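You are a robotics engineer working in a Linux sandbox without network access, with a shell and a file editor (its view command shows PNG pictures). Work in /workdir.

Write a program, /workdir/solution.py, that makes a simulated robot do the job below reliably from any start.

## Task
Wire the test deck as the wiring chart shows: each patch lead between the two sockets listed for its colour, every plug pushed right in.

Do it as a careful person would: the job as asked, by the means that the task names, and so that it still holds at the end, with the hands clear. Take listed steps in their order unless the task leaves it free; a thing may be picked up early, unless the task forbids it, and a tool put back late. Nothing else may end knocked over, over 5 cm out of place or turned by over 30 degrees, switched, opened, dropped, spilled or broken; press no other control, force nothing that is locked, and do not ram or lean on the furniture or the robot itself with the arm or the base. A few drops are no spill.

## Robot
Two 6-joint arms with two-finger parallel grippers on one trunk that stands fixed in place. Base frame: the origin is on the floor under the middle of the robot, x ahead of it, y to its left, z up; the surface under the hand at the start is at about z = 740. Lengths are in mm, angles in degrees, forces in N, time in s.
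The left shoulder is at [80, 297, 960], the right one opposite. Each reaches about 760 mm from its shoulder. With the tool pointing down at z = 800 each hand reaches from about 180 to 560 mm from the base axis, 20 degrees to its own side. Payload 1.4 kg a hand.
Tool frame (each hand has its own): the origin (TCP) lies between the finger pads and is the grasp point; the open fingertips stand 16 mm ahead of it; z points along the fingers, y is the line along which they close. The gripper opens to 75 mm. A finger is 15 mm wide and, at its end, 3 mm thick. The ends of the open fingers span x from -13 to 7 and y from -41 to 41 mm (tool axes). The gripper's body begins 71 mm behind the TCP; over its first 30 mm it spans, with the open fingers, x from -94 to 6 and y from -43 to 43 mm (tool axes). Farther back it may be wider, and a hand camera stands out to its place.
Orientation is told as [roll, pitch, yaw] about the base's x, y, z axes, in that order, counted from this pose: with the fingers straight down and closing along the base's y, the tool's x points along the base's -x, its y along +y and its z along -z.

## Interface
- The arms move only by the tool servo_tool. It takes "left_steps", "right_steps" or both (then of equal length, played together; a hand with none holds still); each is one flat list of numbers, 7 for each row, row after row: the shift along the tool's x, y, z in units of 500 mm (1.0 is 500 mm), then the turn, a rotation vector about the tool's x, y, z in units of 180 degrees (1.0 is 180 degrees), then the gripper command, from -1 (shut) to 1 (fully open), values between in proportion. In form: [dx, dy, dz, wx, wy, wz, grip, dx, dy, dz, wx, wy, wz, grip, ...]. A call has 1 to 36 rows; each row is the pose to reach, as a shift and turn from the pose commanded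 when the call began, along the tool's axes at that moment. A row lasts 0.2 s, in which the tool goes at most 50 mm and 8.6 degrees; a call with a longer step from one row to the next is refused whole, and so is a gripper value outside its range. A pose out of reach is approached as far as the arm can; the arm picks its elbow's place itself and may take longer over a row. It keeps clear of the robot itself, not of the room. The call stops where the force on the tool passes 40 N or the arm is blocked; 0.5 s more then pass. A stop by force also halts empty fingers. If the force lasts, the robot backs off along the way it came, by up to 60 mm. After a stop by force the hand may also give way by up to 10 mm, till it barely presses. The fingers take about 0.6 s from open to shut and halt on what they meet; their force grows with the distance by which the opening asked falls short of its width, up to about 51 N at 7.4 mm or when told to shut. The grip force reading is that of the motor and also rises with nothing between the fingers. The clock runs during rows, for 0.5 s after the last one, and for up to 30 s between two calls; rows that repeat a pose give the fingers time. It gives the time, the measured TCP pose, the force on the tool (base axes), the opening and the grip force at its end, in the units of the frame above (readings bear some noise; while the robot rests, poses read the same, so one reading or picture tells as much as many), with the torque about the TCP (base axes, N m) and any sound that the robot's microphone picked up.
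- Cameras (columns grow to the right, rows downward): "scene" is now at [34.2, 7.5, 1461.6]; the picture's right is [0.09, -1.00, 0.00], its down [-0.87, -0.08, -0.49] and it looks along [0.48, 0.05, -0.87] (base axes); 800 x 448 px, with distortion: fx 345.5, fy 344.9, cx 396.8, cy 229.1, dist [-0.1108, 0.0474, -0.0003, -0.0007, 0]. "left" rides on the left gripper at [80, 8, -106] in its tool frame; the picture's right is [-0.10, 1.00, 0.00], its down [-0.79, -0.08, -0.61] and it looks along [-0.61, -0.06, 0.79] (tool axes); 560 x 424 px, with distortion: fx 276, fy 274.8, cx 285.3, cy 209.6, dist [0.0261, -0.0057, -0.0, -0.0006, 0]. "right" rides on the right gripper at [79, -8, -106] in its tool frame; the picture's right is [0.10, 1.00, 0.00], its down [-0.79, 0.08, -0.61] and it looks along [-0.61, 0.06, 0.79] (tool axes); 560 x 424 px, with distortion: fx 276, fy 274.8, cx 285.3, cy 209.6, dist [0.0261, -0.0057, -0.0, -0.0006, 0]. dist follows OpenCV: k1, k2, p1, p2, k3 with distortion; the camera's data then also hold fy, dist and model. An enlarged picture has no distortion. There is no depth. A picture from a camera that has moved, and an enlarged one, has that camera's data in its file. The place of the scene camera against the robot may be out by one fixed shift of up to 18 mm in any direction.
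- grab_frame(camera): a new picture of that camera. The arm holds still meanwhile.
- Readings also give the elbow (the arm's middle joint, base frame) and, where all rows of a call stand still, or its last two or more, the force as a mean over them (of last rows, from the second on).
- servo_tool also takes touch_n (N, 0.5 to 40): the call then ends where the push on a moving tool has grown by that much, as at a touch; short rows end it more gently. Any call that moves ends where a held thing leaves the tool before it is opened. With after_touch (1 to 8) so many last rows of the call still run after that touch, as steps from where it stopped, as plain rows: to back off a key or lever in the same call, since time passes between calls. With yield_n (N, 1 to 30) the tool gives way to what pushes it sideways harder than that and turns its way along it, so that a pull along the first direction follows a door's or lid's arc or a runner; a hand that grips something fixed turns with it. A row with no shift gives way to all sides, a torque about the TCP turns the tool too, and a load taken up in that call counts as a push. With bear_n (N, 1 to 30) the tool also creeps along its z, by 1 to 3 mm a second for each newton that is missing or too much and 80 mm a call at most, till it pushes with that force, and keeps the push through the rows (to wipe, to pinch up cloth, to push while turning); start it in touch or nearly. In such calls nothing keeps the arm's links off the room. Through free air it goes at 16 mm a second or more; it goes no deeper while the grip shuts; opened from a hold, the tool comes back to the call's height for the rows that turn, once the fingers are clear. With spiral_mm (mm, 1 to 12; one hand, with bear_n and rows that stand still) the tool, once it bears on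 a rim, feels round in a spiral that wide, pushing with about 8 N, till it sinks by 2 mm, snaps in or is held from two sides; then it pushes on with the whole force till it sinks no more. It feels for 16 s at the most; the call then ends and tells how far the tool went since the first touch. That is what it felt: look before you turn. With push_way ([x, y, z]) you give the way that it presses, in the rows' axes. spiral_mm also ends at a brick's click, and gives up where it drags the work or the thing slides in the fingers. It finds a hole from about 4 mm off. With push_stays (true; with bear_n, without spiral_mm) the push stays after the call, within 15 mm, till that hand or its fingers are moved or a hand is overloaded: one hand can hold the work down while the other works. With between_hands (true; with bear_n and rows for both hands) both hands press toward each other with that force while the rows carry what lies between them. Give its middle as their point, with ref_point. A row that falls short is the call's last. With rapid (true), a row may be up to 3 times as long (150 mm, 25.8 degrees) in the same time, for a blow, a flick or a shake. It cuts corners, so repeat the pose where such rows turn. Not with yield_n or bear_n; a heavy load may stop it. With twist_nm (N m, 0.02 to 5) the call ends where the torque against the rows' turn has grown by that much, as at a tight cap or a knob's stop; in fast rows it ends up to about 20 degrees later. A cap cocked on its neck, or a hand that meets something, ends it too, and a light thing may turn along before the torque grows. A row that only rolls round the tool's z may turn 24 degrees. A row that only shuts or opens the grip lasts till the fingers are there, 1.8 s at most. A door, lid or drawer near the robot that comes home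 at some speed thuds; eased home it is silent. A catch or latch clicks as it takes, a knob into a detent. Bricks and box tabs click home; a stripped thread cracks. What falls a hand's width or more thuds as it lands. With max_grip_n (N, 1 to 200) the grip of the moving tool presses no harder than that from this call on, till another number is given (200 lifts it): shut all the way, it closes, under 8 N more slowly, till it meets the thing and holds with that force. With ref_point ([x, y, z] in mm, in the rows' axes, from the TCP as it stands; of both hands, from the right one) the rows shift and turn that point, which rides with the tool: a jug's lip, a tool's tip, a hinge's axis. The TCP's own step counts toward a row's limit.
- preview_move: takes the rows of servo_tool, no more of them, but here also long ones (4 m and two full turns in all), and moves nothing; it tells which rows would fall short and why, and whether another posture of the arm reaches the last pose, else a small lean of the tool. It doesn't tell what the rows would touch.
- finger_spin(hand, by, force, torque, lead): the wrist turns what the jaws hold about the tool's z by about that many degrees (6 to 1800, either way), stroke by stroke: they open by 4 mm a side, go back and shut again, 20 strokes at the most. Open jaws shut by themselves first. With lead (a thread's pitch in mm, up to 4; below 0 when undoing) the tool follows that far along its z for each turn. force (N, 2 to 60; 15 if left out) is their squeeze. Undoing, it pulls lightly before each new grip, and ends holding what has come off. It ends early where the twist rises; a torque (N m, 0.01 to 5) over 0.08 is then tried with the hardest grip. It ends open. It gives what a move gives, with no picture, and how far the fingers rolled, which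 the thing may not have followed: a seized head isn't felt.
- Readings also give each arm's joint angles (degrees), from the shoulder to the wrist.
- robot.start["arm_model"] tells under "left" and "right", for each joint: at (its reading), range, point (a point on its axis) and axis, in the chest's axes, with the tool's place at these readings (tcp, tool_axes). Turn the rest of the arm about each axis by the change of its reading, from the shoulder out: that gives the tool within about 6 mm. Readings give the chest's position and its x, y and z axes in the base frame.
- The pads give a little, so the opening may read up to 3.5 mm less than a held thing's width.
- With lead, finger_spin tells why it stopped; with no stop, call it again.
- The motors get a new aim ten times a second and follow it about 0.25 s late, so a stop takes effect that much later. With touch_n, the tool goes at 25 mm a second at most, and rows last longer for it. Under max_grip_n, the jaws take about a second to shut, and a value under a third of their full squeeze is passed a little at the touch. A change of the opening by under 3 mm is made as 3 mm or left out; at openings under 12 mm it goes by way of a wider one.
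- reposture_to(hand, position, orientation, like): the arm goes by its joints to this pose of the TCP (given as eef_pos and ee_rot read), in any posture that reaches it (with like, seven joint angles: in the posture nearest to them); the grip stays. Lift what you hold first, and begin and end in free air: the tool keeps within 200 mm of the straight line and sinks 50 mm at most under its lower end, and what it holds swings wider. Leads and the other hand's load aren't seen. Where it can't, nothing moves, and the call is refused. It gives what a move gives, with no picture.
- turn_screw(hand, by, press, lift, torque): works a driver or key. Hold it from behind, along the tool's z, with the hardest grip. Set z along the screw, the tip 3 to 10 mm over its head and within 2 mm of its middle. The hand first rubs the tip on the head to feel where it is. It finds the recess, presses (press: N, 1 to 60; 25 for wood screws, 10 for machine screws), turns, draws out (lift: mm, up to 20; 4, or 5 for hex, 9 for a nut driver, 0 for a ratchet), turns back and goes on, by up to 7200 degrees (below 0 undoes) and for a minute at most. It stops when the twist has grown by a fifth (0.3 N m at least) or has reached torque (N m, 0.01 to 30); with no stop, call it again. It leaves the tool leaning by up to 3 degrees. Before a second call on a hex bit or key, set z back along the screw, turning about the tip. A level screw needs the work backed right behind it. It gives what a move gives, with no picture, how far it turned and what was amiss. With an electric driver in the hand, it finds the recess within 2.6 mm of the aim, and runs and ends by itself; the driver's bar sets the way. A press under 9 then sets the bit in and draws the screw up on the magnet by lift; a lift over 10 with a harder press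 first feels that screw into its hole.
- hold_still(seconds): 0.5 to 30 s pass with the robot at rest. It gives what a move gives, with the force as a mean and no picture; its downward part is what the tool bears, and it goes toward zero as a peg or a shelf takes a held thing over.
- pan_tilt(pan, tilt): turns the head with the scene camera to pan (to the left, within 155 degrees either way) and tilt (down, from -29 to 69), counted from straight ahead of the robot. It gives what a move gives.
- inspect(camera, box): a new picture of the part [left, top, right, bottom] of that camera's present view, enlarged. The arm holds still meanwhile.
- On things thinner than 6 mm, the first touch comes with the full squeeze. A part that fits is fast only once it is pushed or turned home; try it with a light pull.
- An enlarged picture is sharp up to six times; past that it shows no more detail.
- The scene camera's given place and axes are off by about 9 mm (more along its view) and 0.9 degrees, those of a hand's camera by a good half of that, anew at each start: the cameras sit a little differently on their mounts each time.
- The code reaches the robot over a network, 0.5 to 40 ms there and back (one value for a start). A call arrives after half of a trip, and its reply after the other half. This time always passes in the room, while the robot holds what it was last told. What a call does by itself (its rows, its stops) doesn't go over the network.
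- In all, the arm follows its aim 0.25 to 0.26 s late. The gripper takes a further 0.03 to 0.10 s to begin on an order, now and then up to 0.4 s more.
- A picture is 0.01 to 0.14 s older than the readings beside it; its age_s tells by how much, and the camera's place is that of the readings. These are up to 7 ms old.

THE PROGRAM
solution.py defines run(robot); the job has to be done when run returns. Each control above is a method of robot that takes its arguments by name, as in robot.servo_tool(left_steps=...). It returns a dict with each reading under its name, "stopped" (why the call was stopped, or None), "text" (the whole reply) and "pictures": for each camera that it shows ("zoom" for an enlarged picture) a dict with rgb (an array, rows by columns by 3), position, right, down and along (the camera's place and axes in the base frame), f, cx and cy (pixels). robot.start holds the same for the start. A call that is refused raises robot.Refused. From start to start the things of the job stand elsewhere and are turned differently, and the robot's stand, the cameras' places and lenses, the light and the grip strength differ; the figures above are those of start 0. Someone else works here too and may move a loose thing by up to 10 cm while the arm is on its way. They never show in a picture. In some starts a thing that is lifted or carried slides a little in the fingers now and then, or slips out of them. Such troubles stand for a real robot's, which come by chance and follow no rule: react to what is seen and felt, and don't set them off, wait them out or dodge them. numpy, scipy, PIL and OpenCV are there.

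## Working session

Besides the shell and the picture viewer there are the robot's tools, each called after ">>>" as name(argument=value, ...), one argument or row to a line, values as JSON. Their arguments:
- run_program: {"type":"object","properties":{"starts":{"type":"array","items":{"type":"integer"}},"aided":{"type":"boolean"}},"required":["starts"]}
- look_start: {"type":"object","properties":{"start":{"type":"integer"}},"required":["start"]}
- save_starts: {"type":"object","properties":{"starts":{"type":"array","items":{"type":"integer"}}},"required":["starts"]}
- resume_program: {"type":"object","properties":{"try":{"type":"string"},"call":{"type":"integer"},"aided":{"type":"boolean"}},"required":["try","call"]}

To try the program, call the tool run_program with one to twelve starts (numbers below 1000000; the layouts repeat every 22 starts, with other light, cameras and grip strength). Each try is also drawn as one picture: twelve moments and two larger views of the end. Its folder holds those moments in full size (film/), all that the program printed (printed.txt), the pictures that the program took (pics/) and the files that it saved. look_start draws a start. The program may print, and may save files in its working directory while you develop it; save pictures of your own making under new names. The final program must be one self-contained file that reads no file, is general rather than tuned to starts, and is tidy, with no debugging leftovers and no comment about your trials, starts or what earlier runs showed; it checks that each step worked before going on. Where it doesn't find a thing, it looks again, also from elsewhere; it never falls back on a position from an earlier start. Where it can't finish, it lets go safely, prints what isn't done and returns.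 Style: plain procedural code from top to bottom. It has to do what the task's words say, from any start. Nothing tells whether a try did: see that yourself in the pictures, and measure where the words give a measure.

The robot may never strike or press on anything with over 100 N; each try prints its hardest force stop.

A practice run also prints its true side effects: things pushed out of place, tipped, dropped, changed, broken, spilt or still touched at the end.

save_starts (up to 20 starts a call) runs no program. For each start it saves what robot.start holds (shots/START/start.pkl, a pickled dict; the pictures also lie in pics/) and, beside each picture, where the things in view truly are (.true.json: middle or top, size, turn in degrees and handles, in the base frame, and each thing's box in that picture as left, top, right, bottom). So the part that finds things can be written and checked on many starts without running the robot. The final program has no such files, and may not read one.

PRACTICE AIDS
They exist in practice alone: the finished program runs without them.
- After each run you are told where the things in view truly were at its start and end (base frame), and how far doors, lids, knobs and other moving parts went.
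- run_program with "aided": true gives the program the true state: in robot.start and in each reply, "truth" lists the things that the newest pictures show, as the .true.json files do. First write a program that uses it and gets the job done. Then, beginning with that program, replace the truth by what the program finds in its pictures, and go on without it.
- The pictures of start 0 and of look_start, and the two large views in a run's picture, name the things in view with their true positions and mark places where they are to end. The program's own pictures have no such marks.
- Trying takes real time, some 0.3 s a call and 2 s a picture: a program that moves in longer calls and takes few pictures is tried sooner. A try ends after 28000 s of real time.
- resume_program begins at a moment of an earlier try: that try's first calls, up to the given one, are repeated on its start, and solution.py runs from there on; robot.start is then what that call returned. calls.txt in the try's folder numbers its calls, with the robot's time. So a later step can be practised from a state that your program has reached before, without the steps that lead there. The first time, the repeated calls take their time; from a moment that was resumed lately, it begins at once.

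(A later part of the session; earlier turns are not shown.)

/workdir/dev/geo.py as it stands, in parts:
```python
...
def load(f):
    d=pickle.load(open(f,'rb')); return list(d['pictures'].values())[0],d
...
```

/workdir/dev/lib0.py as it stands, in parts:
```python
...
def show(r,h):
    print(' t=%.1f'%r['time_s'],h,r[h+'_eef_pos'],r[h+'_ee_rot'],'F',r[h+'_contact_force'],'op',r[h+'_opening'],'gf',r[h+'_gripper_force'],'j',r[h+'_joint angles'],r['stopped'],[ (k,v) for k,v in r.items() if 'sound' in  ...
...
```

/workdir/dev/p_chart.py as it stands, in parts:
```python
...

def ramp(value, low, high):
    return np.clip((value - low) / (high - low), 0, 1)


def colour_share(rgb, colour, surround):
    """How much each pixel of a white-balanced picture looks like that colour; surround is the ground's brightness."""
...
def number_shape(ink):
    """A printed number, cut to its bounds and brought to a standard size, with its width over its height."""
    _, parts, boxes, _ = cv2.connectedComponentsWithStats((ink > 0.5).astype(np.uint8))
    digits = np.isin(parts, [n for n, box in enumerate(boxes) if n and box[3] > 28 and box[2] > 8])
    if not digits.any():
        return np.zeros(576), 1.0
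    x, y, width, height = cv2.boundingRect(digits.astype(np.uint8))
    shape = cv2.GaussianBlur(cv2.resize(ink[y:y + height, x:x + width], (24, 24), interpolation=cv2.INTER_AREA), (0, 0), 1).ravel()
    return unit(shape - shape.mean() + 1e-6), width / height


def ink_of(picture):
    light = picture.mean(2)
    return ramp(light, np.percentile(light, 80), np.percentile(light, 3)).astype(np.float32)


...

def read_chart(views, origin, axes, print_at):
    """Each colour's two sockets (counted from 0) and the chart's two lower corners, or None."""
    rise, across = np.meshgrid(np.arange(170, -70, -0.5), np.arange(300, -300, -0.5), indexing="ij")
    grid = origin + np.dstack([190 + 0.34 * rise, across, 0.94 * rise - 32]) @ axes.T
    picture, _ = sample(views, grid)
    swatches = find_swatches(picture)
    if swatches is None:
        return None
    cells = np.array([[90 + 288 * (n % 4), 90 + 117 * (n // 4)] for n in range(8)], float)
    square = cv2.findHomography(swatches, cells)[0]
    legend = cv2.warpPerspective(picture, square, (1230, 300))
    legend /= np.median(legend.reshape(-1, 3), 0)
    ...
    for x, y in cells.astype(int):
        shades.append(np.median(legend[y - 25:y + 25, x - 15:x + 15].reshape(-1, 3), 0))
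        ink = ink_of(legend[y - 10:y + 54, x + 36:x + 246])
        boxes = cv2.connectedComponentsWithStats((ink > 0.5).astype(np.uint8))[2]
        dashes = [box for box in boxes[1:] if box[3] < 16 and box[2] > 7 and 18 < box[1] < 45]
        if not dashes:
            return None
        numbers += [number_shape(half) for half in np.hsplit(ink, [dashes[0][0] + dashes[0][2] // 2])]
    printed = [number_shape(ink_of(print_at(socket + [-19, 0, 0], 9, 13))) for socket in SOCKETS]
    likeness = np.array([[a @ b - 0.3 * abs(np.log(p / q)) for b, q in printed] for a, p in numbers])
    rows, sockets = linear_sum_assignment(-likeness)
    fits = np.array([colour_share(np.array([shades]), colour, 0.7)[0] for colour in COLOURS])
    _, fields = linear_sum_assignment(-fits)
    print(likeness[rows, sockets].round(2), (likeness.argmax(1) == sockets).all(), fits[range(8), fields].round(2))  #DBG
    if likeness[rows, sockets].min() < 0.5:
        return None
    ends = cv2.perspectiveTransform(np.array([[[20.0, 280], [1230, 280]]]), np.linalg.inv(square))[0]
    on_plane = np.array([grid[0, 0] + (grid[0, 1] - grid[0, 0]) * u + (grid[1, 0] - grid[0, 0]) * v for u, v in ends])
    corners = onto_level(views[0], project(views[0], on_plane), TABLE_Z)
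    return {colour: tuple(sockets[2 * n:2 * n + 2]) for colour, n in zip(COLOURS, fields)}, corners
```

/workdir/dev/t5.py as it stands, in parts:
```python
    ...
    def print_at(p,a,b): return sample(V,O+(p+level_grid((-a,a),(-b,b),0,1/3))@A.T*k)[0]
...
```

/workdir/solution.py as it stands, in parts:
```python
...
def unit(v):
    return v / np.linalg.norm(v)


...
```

```bash
cd /workdir; cat > dev/p_base.py <<'EOF'
"""Wires the test deck with the patch leads as the wiring chart shows.

The plugs lie flat and have to go in upright. So each lead is laid out in front of the deck, a plug is gripped
across its body, the other hand's fingers turn it in that grip till it points down, and it is pushed home.
Lengths are in mm and angles in degrees. A pose is a position and a matrix whose columns are the tool's axes.
"""
from types import SimpleNamespace

import cv2
import numpy as np
from scipy.optimize import least_squares, linear_sum_assignment
from scipy.spatial.transform import Rotation

SIDE = {"left": 1, "right": -1}
OTHER = {"left": "right", "right": "left"}
UP = np.array([0.0, 0.0, 1.0])
FINGERS_DOWN = np.diag([-1.0, 1.0, -1.0])
JOINT_LOW = np.array([-145, -85, 25, -85, 5, -115])
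JOINT_HIGH = np.array([170, 115, 172, 85, 175, 115])

# The deck's frame has its origin on the top between the two rows of sockets, x to the rear and y to the left.
TABLE_Z, DECK_Z = 740.0, 772.0
DECK_FRONT, DECK_REAR, DECK_HALF = -87.0, 124.0, 180.0
SOCKETS = np.array([[50.0 if n < 8 else -50.0, (3.5 - n % 8) * 44, 0] for n in range(16)])

# A plug's measures from the middle of its body.
BODY_RADIUS, BODY_END, PIN_RADIUS, PIN_END = 6.0, 13.0, 2.0, 29.0

S = SimpleNamespace()


# ---------------------------------------------------------------- geometry

def turn(axis, degrees):
    c, s = np.cos(np.radians(degrees)), np.sin(np.radians(degrees))
    rows = {"x": [[1, 0, 0], [0, c, -s], [0, s, c]], "y": [[c, 0, s], [0, 1, 0], [-s, 0, c]], "z": [[c, -s, 0], [s, c, 0], [0, 0, 1]]}
    return np.array(rows[axis])


def spin(vector):
    return cv2.Rodrigues(np.radians(vector))[0]


def spin_between(start, end):
    """The rotation vector, in the start's axes, that leads from one set of axes to another."""
    return Rotation.from_matrix(start.T @ end).as_rotvec(degrees=True)


def facing(heading, lean=0.0, roll=0.0):
    """Tool axes with the fingers down, then tipped ahead by lean; the camera looks toward heading."""
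    return turn("z", heading) @ turn("y", -lean) @ turn("x", roll) @ FINGERS_DOWN


def bearing(vector):
    return np.degrees(np.arctan2(vector[1], vector[0]))


def length(vector):
    return np.linalg.norm(vector, axis=-1)


def ramp(value, low, high):
    return np.clip((value - low) / (high - low), 0, 1)


def on_deck(points):
    return S.deck_origin + np.asarray(points) @ S.deck_axes.T


def in_deck(points):
    return (points - S.deck_origin) @ S.deck_axes


# ---------------------------------------------------------------- pictures

def as_view(picture):
    axes = np.column_stack([picture["right"], picture["down"], picture["along"]])
    return {"rgb": picture["rgb"], "at": np.array(picture["position"], float), "axes": axes,
            "f": picture["f"], "centre": np.array([picture["cx"], picture["cy"]])}


def project(view, points):
    d = (points - view["at"]) @ view["axes"]
    return view["centre"] + view["f"] * d[..., :2] / np.maximum(d[..., 2:], 1.0)


def onto_level(view, pixels, z):
    xy = (pixels - view["centre"]) / view["f"]
    rays = np.concatenate([xy, np.ones_like(xy[..., :1])], -1) @ view["axes"].T
    return view["at"] + rays * (z - view["at"][2]) / rays[..., 2:]


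def level_grid(x_range, y_range, z, step=1.0):
    """Points of a level plane, laid out as the robot sees them: x falls with the rows and y with the columns."""
    x, y = np.meshgrid(np.arange(x_range[1], x_range[0], -step), np.arange(y_range[1], y_range[0], -step), indexing="ij")
    return np.dstack([x, y, np.full_like(x, z)])


def sample(views, grid):
    """The colours that the views show at the grid's points, and which of the points they show."""
    picture = np.zeros(grid.shape[:2] + (3,), np.float32)
    best = np.zeros(grid.shape[:2], np.float32)
    for view in views:
        u, v = np.moveaxis(project(view, grid).astype(np.float32), -1, 0)
        height, width = view["rgb"].shape[:2]
        inside = np.minimum(np.minimum(u, width - 1 - u), np.minimum(v, height - 1 - v))
        better = inside > best
        picture[better] = cv2.remap(view["rgb"], u, v, cv2.INTER_LINEAR)[better]
        best[better] = inside[better]
    return picture, best > 0


def grey(picture):
    return np.log(picture.astype(np.float32).mean(2) + 12)


def peaks(score, count, apart):
    score, found = score.astype(np.float32), []
    for _ in range(count):
        _, value, _, (col, row) = cv2.minMaxLoc(score)
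        found.append((row, col, value))
        cv2.circle(score, (col, row), apart, -1e6, -1)
    return found


def summit(score):
    """The place of a score's peak, to a fraction of a pixel, and its height; 0 if it lies on the border."""
    row, col, value = peaks(score, 1, 1)[0]
    if not (0 < row < score.shape[0] - 1 and 0 < col < score.shape[1] - 1):
        return np.zeros(2), 0
    lines = score[row - 1:row + 2, col], score[row, col - 1:col + 2]
    return np.array([row, col]) + [(a - c) / (2 * (a - 2 * b + c) - 1e-9) for a, b, c in lines], value
EOF
cat > dev/p_deck.py <<'EOF'


# ---------------------------------------------------------------- the deck

PRINT_STEP = 0.5
PRINT_GRID = level_grid((-100, 136), (-196, 196), 0, PRINT_STEP)
MARKS = np.array([socket + [ahead, 0, 0] for socket in SOCKETS for ahead in (0, -19, 22)])


def socket_pattern(radius):
    """A socket's brightness by the distance from its middle: a dark disc with a bright ring."""
    return (np.clip(radius - 6, 0, 1) + 0.5 * np.exp(-(radius - 2.7) ** 2)).astype(np.float32)


def find_deck(views):
    """The deck's origin and axes from its two rows of sockets, or None."""
    grid = level_grid((220, 720), (-420, 450), DECK_Z)
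    picture = np.pad(grey(sample(views, grid)[0]), 10, mode="edge")
    score = cv2.matchTemplate(picture, socket_pattern(np.hypot(*np.mgrid[-10:11, -10:11])), cv2.TM_CCOEFF_NORMED)
    spots = np.array([grid[row, col] for row, col, _ in peaks(score, 40, 15)])
    hits, seen = np.zeros(16, bool), None
    for first in spots:
        for span in first - spots:
            apart = round(length(span) / 44)
            if not 3 <= apart <= 7 or span[1] < 1.2 * abs(span[0]):
                continue
            axes = turn("z", bearing(span) - 90) * length(span) / (44 * apart)
            for n in (0, 8):
                gaps = length((first + (SOCKETS - SOCKETS[n]) @ axes.T)[:, None] - spots)
                if (gaps.min(1) < 5).sum() > hits.sum():
                    hits, seen = gaps.min(1) < 5, spots[gaps.argmin(1)]
    if hits.sum() < 13:
        return None
    fit = least_squares(lambda p: (SOCKETS[hits] @ turn("z", p[2]).T + [p[0], p[1], DECK_Z] - seen[hits]).ravel(), [*seen[hits].mean(0)[:2], 0])
    return np.array([*fit.x[:2], DECK_Z]), turn("z", fit.x[2])


def register(view, pattern, marks, searches, slack):
    """The view with its pose corrected so that the pattern's marks fall where it shows them, or None.

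    searches are the distances within which the marks are sought, pass by pass; slack is how far the pose may be off.
    """
    start, change, about = view, np.zeros(6), view["at"] + 140 * view["axes"][:, 2]

    def changed(c):
        return {**start, "at": about + spin(c[3:]) @ (start["at"] - about) + c[:3], "axes": spin(c[3:]) @ start["axes"]}

    for search in searches:
        rough = search > 15
        pad, half = int(search / PRINT_STEP), int((21 if rough else 10) / PRINT_STEP)
        grid = level_grid((-100 - search, 136 + search), (-196 - search, 196 + search), 0, PRINT_STEP)
        picture, seen = sample([view], on_deck(grid))
        picture, points, pixels = grey(picture), [], []
        for mark in SOCKETS if rough else marks:
            row, col = np.round((PRINT_GRID[0, 0, :2] - mark[:2]) / PRINT_STEP).astype(int) - half
            if seen[row + pad:row + pad + 2 * half, col + pad:col + pad + 2 * half].mean() < (0.5 if rough else 0.98):
                continue
            place, value = summit(cv2.matchTemplate(picture[row:row + 2 * (half + pad), col:col + 2 * (half + pad)],
                                                    pattern[row:row + 2 * half, col:col + 2 * half], cv2.TM_CCOEFF_NORMED))
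            if value > (0.5 if rough else 0.7):
                points.append(on_deck(mark))
                pixels.append(project(view, on_deck(mark - np.append((place - pad) * PRINT_STEP, 0))))
        if len(points) < 4:
            return None
        points, pixels = np.array(points), np.array(pixels)

        def misses(c):
            return (onto_level(changed(c), pixels, DECK_Z) - points)[:, :2]

        if rough:
            shifts = misses(change)
            change[:2] -= shifts[(length(shifts[:, None] - shifts) < 16).sum(1).argmax()]
        change = least_squares(lambda c: np.append(np.arcsinh(misses(c) / (search / 12)), c / np.repeat(slack, 3)), change, loss="soft_l1").x
        view = changed(change)
    matched = (length(misses(change)) < 1).sum()
    return {**view, "matched": matched} if matched >= 4 else None
EOF
python3 - <<'EOF'
s=open('/workdir/dev/p_chart.py').read()
s=s.replace('''def ramp(value, low, high):
    return np.clip((value - low) / (high - low), 0, 1)


''','')
s=s.replace('\nHUES =','\n\n# ---------------------------------------------------------------- colours and the chart\n\n# Each colour\'s hue, the hues that it spans to either side, and its least saturation.\nHUES =')
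s=s.replace("    return unit(shape - shape.mean() + 1e-6), width / height","    shape -= shape.mean()\n    return shape / (length(shape) + 1e-6), width / height")
s=s.replace("def read_chart(views, origin, axes, print_at):","def read_chart(views):")
s=s.replace("grid = origin + np.dstack([190 + 0.34 * rise, across, 0.94 * rise - 32]) @ axes.T","grid = on_deck(np.dstack([190 + 0.34 * rise, across, 0.94 * rise - 32]))")
s=s.replace("printed = [number_shape(ink_of(print_at(socket + [-19, 0, 0], 9, 13))) for socket in SOCKETS]","printed = [number_shape(ink_of(sample(views, on_deck(socket + level_grid((-28, -10), (-13, 13), 0, 1 / 3)))[0])) for socket in SOCKETS]")
s=s.replace("    print(likeness[rows, sockets].round(2), (likeness.argmax(1) == sockets).all(), fits[range(8), fields].round(2))  #DBG","    log('chart', likeness[rows, sockets].min(), (likeness.argmax(1) == sockets).all(), fits[range(8), fields].min())  #DBG")
open('/workdir/dev/p_chart.py','w').write(s)
EOF
cat > dev/p_arm.py <<'EOF'


# ---------------------------------------------------------------- the arms

# An arm's errors: 6 joint offsets, 6 sags under the hand's weight, and its camera's shift and turn on the mount.
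USUAL_ERRORS = np.array([0] * 6 + [0, 0.2, 0.2, 0.9, 0.35, 0] + [0] * 6)
ERROR_SPREAD = np.array([1.5] * 6 + [0.01, 0.3, 0.3, 0.3, 0.3, 0.1] + [6] * 3 + [0.6] * 3)


def chain(hand, joints):
    """The tool's pose at these joint angles, and the lever of the hand's weight about each joint."""
    side = SIDE[hand]
    links = [([60, 300 * side, 960], "z", -side, 0), ([20, 0, 0], "y", 1, 0), ([0, 0, 264], "y", 1, 90),
             ([245, 0, 60], "y", 1, 90), ([0, 0, -74], "x", side, 90), ([0, 0, 0], "z", side, 0)]
    point, axes, points, hinges = np.zeros(3), np.eye(3), [], []
    for (link, axis, sense, zero), angle in zip(links, joints):
        point = point + axes @ link
        points.append(point)
        hinges.append(sense * axes[:, "xyz".index(axis)])
        axes = axes @ turn(axis, sense * (angle - zero))
    arms, hinges = point + axes @ [-4, 0, -56] - points, np.array(hinges)
    return point + axes @ [-44, 0, -166.3], axes @ FINGERS_DOWN, (arms[:, 0] * hinges[:, 1] - arms[:, 1] * hinges[:, 0]) / 200


def joints_for(hand, position, axes):
    """The joint angles for a pose, or None if it is out of reach."""
    side, forearm = SIDE[hand], np.hypot(245, 60)
    wrist = position + axes @ [-44, 0, -166.3] - [60, 300 * side, 960]
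    m = turn("z", -bearing(wrist)) @ axes @ FINGERS_DOWN
    pitch = np.arctan2(m[0, 2], m[2, 2])
    out, up = length(wrist[:2]) - 20 + 74 * np.sin(pitch), wrist[2] + 74 * np.cos(pitch)
    span = np.hypot(out, up)
    if not 20 < span < 264 + forearm:
        return None
    shoulder = np.pi / 2 - np.arctan2(up, out) - np.arccos((264 ** 2 + span ** 2 - forearm ** 2) / (2 * 264 * span))
    elbow = np.pi - np.arccos((264 ** 2 + forearm ** 2 - span ** 2) / (2 * 264 * forearm)) + np.arctan2(60, 245)
    return np.degrees([-side * np.radians(bearing(wrist)), shoulder, elbow, pitch + np.pi - shoulder - elbow,
                       np.pi / 2 - side * np.arcsin(np.clip(m[1, 2], -1, 1)), side * np.arctan2(m[1, 0], m[1, 1])])


def true_pose(hand, joints, errors, base):
    position, axes, _ = chain(hand, joints + errors[:6] + errors[6:12] * chain(hand, joints)[2])
    return turn("z", base[3]) @ (position - [400, 0, 0]) + [400, 0, 0] + base[:3], turn("z", base[3]) @ axes


def read_joints(hand, position, axes):
    """What the joints read when the tool truly has this pose, or None if it is out of reach."""
    back, errors = turn("z", -S.base[3]), S.errors[hand]
    joints = joints_for(hand, back @ (position - [400, 0, 0] - S.base[:3]) + [400, 0, 0], back @ axes)
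    return None if joints is None else joints - errors[:6] - errors[6:12] * chain(hand, joints)[2]


def room(hand, position, axes):
    """How far the nearest joint stays from its limit in this pose."""
    joints = read_joints(hand, position, axes)
    return -90 if joints is None else min((joints - JOINT_LOW).min(), (JOINT_HIGH - joints).min())


def joints_now(hand):
    return np.delete(S.now[hand + "_joint angles"], 2)


def pose(hand):
    return true_pose(hand, joints_now(hand), S.errors[hand], S.base)


def outward(hand, point):
    return bearing(point - [60, 300 * SIDE[hand], 0])


def play(rows, **options):
    """Sends rows of (shift, turn) for each hand, with the grip that it has been given."""
    steps = {hand + "_steps": [float(x) for shift, angle in own for x in (*shift / 500, *angle / 180, S.opening[hand] / 37.5 - 1)]
             for hand, own in rows.items()}
    S.now = S.robot.servo_tool(**steps, **options)
    trace(rows, options)  #DBG
    return S.now["stopped"] is None


def stay(hand, count, **options):
    return play({hand: [(np.zeros(3), np.zeros(3))] * count}, **options)


def set_grip(hand, opening, **options):
    S.opening[hand] = opening
    stay(hand, 3, **options)


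def rows_along(hand, waypoints, pace):
    """Rows that lead the hand in straight lines through the waypoints, at most pace mm apiece."""
    origin, start, _ = chain(hand, joints_now(hand))
    position, axes, rows = origin, start, []
    for goal in waypoints:
        joints = read_joints(hand, *goal)
        next_position, next_axes = goal if joints is None else chain(hand, joints)[:2]
        angle = spin_between(axes, next_axes)
        count = int(max(length(next_position - position) / pace, length(angle) / 7.5)) + 1
        for share in np.arange(1, count + 1) / count:
            rows.append((start.T @ (position + share * (next_position - position) - origin), spin_between(start, axes @ spin(share * angle))))
        position, axes = next_position, next_axes
    return rows


def move(paths, pace=45, **options):
    """Leads each of the hands through its list of poses; tells whether nothing stopped them."""
    rows = {hand: rows_along(hand, waypoints, pace) for hand, waypoints in paths.items()}
    count = max(len(own) for own in rows.values()) + 1
    if count > 36:
        firsts = {hand: waypoints[:max(len(waypoints) // 2, 1)] for hand, waypoints in paths.items()}
        if all(len(waypoints) == 1 for waypoints in paths.values()):
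            return move(paths, pace * 1.3, **options)
        return move(firsts, pace, **options) and move({hand: paths[hand][len(paths[hand]) // 2:] for hand in paths}, pace, **options)
    return play({hand: own + own[-1:] * (count - len(own)) for hand, own in rows.items()}, **options)


def settle(hand, position, axes, within=1.0):
    """Nudges the soft arm till it rests at the pose; tells how far off it is."""
    for _ in range(4):
        here, now = pose(hand)
        if length(here - position) < within and length(spin_between(now, axes)) < 1.5 or not move({hand: [(position, axes)]}, 20):
            break
    return length(pose(hand)[0] - position)


def placed(view, position, axes, mount):
    """The view, which is given in the tool's frame, for a tool at this pose and a camera this far off its mount."""
    return {**view, "at": position + axes @ (view["at"] + mount[:3]), "axes": axes @ spin(mount[3:]) @ view["axes"]}


def tool_view(hand, box):
    """A new picture of the hand's camera, with the camera's nominal pose in the tool's frame."""
    reply = S.robot.inspect(camera=hand, box=box)
    S.truth = reply.get("truth")  #DBG
    view = as_view(reply["pictures"]["zoom"])
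    position, axes, _ = chain(hand, joints_now(hand))
    return {**view, "at": axes.T @ (view["at"] - position), "axes": axes.T @ view["axes"]}


def look(hand, box=(0, 0, 560, 424)):
    return placed(tool_view(hand, list(box)), *pose(hand), S.errors[hand][12:])
EOF
cat > dev/p_setup.py <<'EOF'


# ---------------------------------------------------------------- getting to know the place

def rest_pose(hand):
    return np.array([150, 600 * SIDE[hand], 1010]), facing(60 * SIDE[hand])


def scene_views(points, across, down):
    """Enlarged pictures of the scene camera that cover the points, in tiles."""
    camera, reach = as_view(S.scene), S.scene["dist"]
    xy = (project(camera, np.array(points, float)) - camera["centre"]) / camera["f"]
    square = (xy ** 2).sum(1, keepdims=True)
    pixels = camera["centre"] + camera["f"] * xy * (1 + reach[0] * square + reach[1] * square ** 2)
    size = np.ptp(pixels, axis=0) / [across, down]
    half = np.maximum(size / 2 + 5, (size[::-1] / 2 + 5) * [800 / 448, 448 / 800])
    views = []
    for tile in np.ndindex(across, down):
        middle = np.clip(pixels.min(0) + size * np.add(tile, 0.5), half, [800, 448] - half)
        reply = S.robot.inspect(camera="scene", box=[int(x) for x in (*middle - half, *middle + half)])
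        views.append({**as_view(reply["pictures"]["zoom"]), **S.scene_pose})
    return views


def table_views():
    return scene_views([[x, y, TABLE_Z] for x in (160, 800) for y in (-560, 0, 640)], 3, 3)


def survey(tilt):
    """Finds the deck and reads the chart with the scene camera; returns its views of the table, or None."""
    S.now = S.robot.pan_tilt(pan=0, tilt=tilt)
    S.scene, S.scene_pose = S.robot.grab_frame(camera="scene")["pictures"]["scene"], {}
    views = table_views()
    deck = find_deck(views)
    if deck is None:
        return None
    S.deck_origin, S.deck_axes = deck
    close = scene_views(on_deck([[x, y, 0] for x in (-100, 136) for y in (-200, 200)]), 1, 1)[0]
    close = register(close, socket_pattern(np.min([length(PRINT_GRID - socket) for socket in SOCKETS], 0)), SOCKETS, (7, 3), (20, 3))
    if close is None:
        return None
    S.scene_pose = {"at": close["at"], "axes": close["axes"]}
    views = [{**view, **S.scene_pose} for view in views]
    picture = sample([close], on_deck(PRINT_GRID))[0]
    S.deck_print, S.white["scene"] = grey(picture), np.median(picture[60:-60, 60:-60].reshape(-1, 3), 0)
    chart = read_chart(views)
    if chart is None:
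        return None
    S.wiring, S.chart_corners = chart
    return views


def fingertips(views):
    """The pixels of the open fingers' tips, in pictures of one hand's camera with different things behind them."""
    light = np.max([view["rgb"].max(2) for view in views], 0).astype(np.float32)
    tips = []
    for side in (-1, 1):
        left, top = project(views[0], np.array([6, 39 * side, 16])).astype(int) - 36
        window = cv2.resize(light[top:top + 90, left:left + 72], None, fx=4, fy=4, interpolation=cv2.INTER_CUBIC)
        _, parts, boxes, _ = cv2.connectedComponentsWithStats((window < np.mean(np.percentile(window, (2, 85)))).astype(np.uint8))
        rows, cols = np.nonzero(parts == 1 + boxes[1:, 4].argmax())
        tips.append([left + (cols[rows < rows.min() + 8].mean() - 1.5) / 4, top + (rows.min() - 2) / 4])
    return np.array(tips)


def fit_errors(sightings, tips):
    """Finds the arms' errors, and the base's against the deck, that explain where the hands' cameras were seen to be."""
    def split(x):
        return {"left": x[:18], "right": x[18:36]}, x[36:]

    def misses(x):
        errors, base = split(x)
        parts = [(errors[hand] - USUAL_ERRORS) / ERROR_SPREAD for hand in SIDE] + [base / [15, 15, 1.5, 1]]
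        for hand, joints, nominal, seen in sightings:
            view = placed(nominal, *true_pose(hand, joints, errors[hand], base), errors[hand][12:])
            off = view["at"] - seen["at"] + 140 * (view["axes"][:, 2] - seen["axes"][:, 2])
            parts += [off / 0.7, np.degrees(cv2.Rodrigues(view["axes"].T @ seen["axes"])[0].ravel()) / 0.2]
        for hand, (nominal, pixels) in tips.items():
            view = placed(nominal, np.zeros(3), np.eye(3), errors[hand][12:])
            parts.append((project(view, np.array([[6, -39, 16], [6, 39, 16]])) - pixels).ravel() / 0.4)
        return np.concatenate(parts)

    fit = least_squares(misses, np.concatenate([S.errors["left"], S.errors["right"], S.base]), loss="soft_l1", f_scale=2, max_nfev=12)
    S.errors, S.base = split(fit.x)
    if tips: log("fit", len(sightings), abs(fit.fun[40:]).max(), fit.fun[40:].std(), fit.fun[-8:], "\n", S.errors["left"], "\n", S.errors["right"], S.base)  #DBG


def calibrate():
    """Shows each hand's camera the deck in several postures to learn where the hands truly are; tells whether that worked."""
    sightings, tips = [], {}
    for hand, side in SIDE.items():
        anchor = np.array([S.deck_origin[0] - 90, side * max(side * S.deck_origin[1] + 70, 40), 0])
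        views, colours = [], []
        for x, y, z, heading, lean, roll in [(0, 20, 920, -25, 5, 0), (-10, 40, 870, -60, 0, 0), (30, -60, 900, 20, 20, 0), (30, -20, 900, -20, 20, 25),
                                             (40, 30, 835, -10, 22, 0), (110, -10, 840, -35, 25, 0), (20, -50, 880, -25, 50, 0),
                                             (20, 0, 900, -20, 20, -25), (-30, 70, 950, -30, 0, 0), (70, 20, 960, -30, 30, 0)]:
            goal = anchor + [x, y * side, z], facing(heading * side, lean, roll * side)
            if room(hand, *goal) < 4 or not move({hand: [goal]}):
                continue
            views.append(tool_view(hand, [0, 0, 560, 424]))
            guess = placed(views[-1], *pose(hand), S.errors[hand][12:])
            seen = register(guess, S.deck_print, MARKS, (12, 6, 3) if colours else (55, 12, 6, 3), (20, 8))
            log("  sight", hand, None if seen is None else (seen["matched"], seen["at"] - guess["at"]))  #DBG
            if seen is not None and seen["matched"] >= (15 if colours else 24):
                sightings.append((hand, joints_now(hand), views[-1], seen))
                picture, shown = sample([seen], on_deck(level_grid((-80, 110), (-170, 170), 0, 3)))
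                light = picture[shown]
                colours.append(np.median(light[light.sum(1) > np.median(light.sum(1))], 0))
                if len(colours) in (1, 3):
                    fit_errors(sightings, {})
        move({hand: [rest_pose(hand)]})
        if len(colours) < 4:
            return False
        S.white[hand], tips[hand] = np.median(colours, 0), (views[0], fingertips(views))
        log("white", (np.array(colours) / S.white[hand]).round(2).tolist())  #DBG
    fit_errors(sightings, tips)
    return True
EOF
cat > dev/p_dbg.py <<'EOF'


import pickle, time, sys
np.set_printoptions(precision=1, suppress=True, linewidth=250)
LOG = []
def log(*a):
    line = " ".join("%.2f" % x if isinstance(x, (float, np.floating)) else str(x) for x in a).replace("np.float64", "").replace("np.int64", "").replace("array", "")
    with open("log.txt", "a") as f: f.write(line + "\n")
def trace(rows, options):
    r = S.now
    with open("trace.txt", "a") as f:
        for h in rows:
            p, R = pose(h)
            f.write("#%d t%.1f r%.0f %s n%d %s p%s e%s F%s op%.1f gf%.0f %s %s %s\n" % (S.robot.n, r["time_s"], time.time() - S.t0, h[0], len(rows[h]), sys._getframe(3).f_code.co_name, p, Rotation.from_matrix(R @ FINGERS_DOWN).as_euler("xyz", degrees=True),
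                    np.array(r[h + "_contact_force"]), r[h + "_opening"], r[h + "_gripper_force"], {k: v for k, v in options.items() if k != "push_way"} or "", (r["stopped"] or "")[:110], r.get("heard") or ""))
class Counted:
    def __init__(s, robot, n=0): s.robot, s.n, s.start, s.Refused = robot, n, robot.start, robot.Refused
    def __getattr__(s, name):
        def call(**kw):
            s.n += 1
            return getattr(s.robot, name)(**kw)
        return call
def dump(name, thing):
    pickle.dump(thing, open("%s.pkl" % name, "wb"))
def save_state(name):
    dump(name, {**{k: v for k, v in vars(S).items() if k not in ("robot", "now")}, "n": S.robot.n})
def load_state(robot, path):
    d = pickle.load(open(path, "rb")); vars(S).update(d); S.robot = Counted(robot, d["n"]); S.now = robot.start; S.t0 = time.time()
def true_plugs(colour):
    """truth in my world frame: (body middle, pin direction)"""
    out = []
    for t in getattr(S, "truth", None) or []:
        if t["name"] == colour + " banana plug":
            a, b = np.radians(t.get("yaw", 0) - 90), np.radians(t.get("tilt", 0))
            d = np.array([np.cos(a) * np.sin(b), np.sin(a) * np.sin(b), -np.cos(b)])
            Rb = turn("z", S.base[3])
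            out.append((Rb @ (np.array(t["centre"]) - 4 * d - [400, 0, 0]) + [400, 0, 0] + S.base[:3], Rb @ d))
    return out
EOF
cat > dev/t10.py <<'EOF'
exec(''.join(open(f'dev/p_{n}.py').read() for n in('base','deck','chart','arm','setup','dbg')))
log=print
for s in (26,27,28,29):
    o=pickle.load(open(f'runs/013_start{s}/survey.pkl','rb'))
    V=[as_view(c) for k,c in o.items() if 'tile' in k]
    S.deck_origin,S.deck_axes=find_deck(V)
    close=register(as_view(o['deck']), socket_pattern(np.min([length(PRINT_GRID - socket) for socket in SOCKETS], 0)), SOCKETS, (7, 3), (20, 3))
    V=[{**v,'at':close['at'],'axes':close['axes']} for v in V]
    S.deck_print=grey(sample([close], on_deck(PRINT_GRID))[0])
    r=read_chart(V); print(r[0]['red'],in_deck(r[1]).ravel())
    S.errors={h:USUAL_ERRORS*1. for h in SIDE}; S.base=np.zeros(4); sight=[]; tips={}
    t=time.time()
    for h in SIDE:
        views=[];k=0;out=[]
        for n,c in o.items():
            if not n.startswith(h): continue
            S.now=c['state']; v=as_view(c); p,R,_=chain(h,joints_now(h)); v={**v,'at':R.T@(v['at']-p),'axes':R.T@v['axes']}; views.append(v)
            g=placed(v,*pose(h),S.errors[h][12:]); seen=register(g,S.deck_print,MARKS,(12,6,3) if k else (55,12,6,3),(20,8))
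            out.append(None if seen is None else '%d:%.0f'%(seen['matched'],length(seen['at']-g['at'])))
            if seen is not None and seen['matched']>=(15 if k else 24):
                sight.append((h,joints_now(h),v,seen)); k+=1
                if k in(1,3): fit_errors(sight,{})
        print(h,out); tips[h]=(views[0],fingertips(views))
    fit_errors(sight,{}); print(' no tips',S.errors['left'][12:],S.errors['right'][12:])
    fit_errors(sight,tips); print(time.time()-t)
EOF
python3 dev/t10.py
```

```text
chart 0.9394602781978877 True 1.0
(np.int64(1), np.int64(10)) [ 192.6  198.1  -32.   199.4 -229.6  -32. ]
left ['36:11', '35:4', '30:4', '21:2', '29:2', '21:3', '27:0', '32:1', '40:1', '38:2', '42:4', '33:5', '32:2', '37:2', '35:1']
right ['39:18', '34:2', '30:2', '21:3', '33:4', '20:6', '27:2', '30:1', '43:2', '38:3', '42:6', '24:2', '39:3', '37:2']
 no tips [ 3.3  0.2  1.3 -0.8 -0.3  0.2] [-6.9  7.2  2.4 -0.2  0.4 -0. ]
fit 29 2.371299135415167 0.8589387398598867 [-0.4 -0.5 -0.3  0.3  0.8  0.2 -1.1 -0.1] 
 [-0.8 -0.9  0.8  2.5  1.2 -1.8 -0.   0.1  0.2  1.1  0.4  0.   3.8 -0.8  1.7 -0.7 -0.3  0.1] 
 [ 1.8 -0.6  0.1 -0.3  1.   1.1 -0.   0.2  0.2  1.   0.5  0.  -7.5  6.4  3.5 -0.2  0.3 -0.2] [ 15.3 -13.2  -0.4  -0.7]
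11.900765419006348
chart 0.9233707263524176 True 1.0
(np.int64(1), np.int64(10)) [ 204.9  212.1  -32.   149.8 -212.2  -32. ]
left ['34:25', '30:1', '31:3', '24:3', '26:2', '22:5', '28:1', '30:1', '36:2', '38:1', '39:5', '32:6', '25:3', '36:3', '34:2']
right ['36:6', '31:2', '27:5', '22:1', '33:2', '23:2', '28:1', '30:1', '43:1', '41:0', '41:1', '37:3', '31:1', '40:2', '36:2']
 no tips [-9.6 -4.9  4.4  0.3  0.3 -0.1] [ 3.8 -3.5 -5.5  0.4 -0.5  0. ]
fit 30 2.105035115481834 0.828365897749791 [ 0.8  0.1 -0.4  0.1  0.2 -0.3 -0.3 -0. ] 
 [ 0.4 -0.7 -0.2 -0.6  0.9  1.2 -0.   0.3  0.1  0.9  0.4  0.  -9.9 -4.2  4.9  0.3  0.3  0.1] 
 [ 0.6 -1.1  0.4 -1.2  1.5 -0.4  0.   0.3  0.   0.9  0.4  0.   4.2 -3.4 -4.8  0.4 -0.5  0.2] [ -8.9 -13.4  -0.1   0.6]
12.084041357040405
chart 0.9408787761659502 True 1.0
(np.int64(1), np.int64(10)) [ 219.3  192.7  -32.   269.1 -232.   -32. ]
left ['37:12', '34:2', '20:3', '30:3', '18:2', '29:1', '34:2', '38:1', '37:3', '42:3', '20:1', '35:3']
right ['35:18', '33:5', '24:2', '16:2', '28:2', '17:2', '23:1', '26:1', '36:2', '32:2', '37:3', '28:4', '23:0', '28:2', '35:2']
 no tips [ 1.7  0.8 -5.1 -0.1  0.  -0.2] [-2.8 -5.2  0.8  0.3 -0.1  0.1]
fit 27 2.7581146877535496 0.9427884350182518 [-0.   0.  -0.1 -0.2  0.7 -0.1 -0.7  0. ] 
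 [ 2.4 -0.2 -0.3 -2.2  1.9  1.1  0.   0.1 -0.   1.   0.4  0.   2.2 -0.2 -4.6 -0.1  0.1 -0.6] 
 [-1.4 -0.9  0.5  1.2  1.1 -0.2 -0.   0.2  0.3  0.9  0.4  0.  -2.8 -4.4  1.5  0.3 -0.1  0.5] [16.6  6.9  0.1  1.2]
11.63210654258728
chart 0.9193513141477307 True 1.0
(np.int64(1), np.int64(10)) [ 151.5  230.5  -32.   152.7 -197.3  -32. ]
left ['37:20', '34:1', '31:3', '27:2', '28:3', '24:4', '31:2', '33:2', '40:2', '41:2', '38:5', '27:2', '41:3', '35:2']
right ['35:14', '26:3', '30:5', '25:2', '29:3', '28:2', '25:1', '21:1', '43:2', '38:2', '43:4', '34:2', '39:2', '39:3', '35:2']
 no tips [ 0.   3.8 -0.5 -0.2 -0.1 -0.2] [ 4.8  1.4 -1.4  0.4 -0.5  0.1]
fit 29 3.353634467655706 1.0597754447627463 [ 1.   0.5 -0.2 -0.1  0.5 -0.1 -0.5 -0.1] 
 [ 2.  -1.2  0.6 -0.8 -0.2  0.8 -0.   0.3  0.1  0.9  0.4  0.  -1.   5.1 -0.1 -0.2 -0.2 -0.1] 
 [-1.9 -1.2  1.1  3.7  1.3  1.   0.   0.3  0.3  1.   0.4  0.   4.9  1.6 -0.8  0.4 -0.5  0.2] [-4.9 -5.  -1.9  1.7]
13.182056427001953
```

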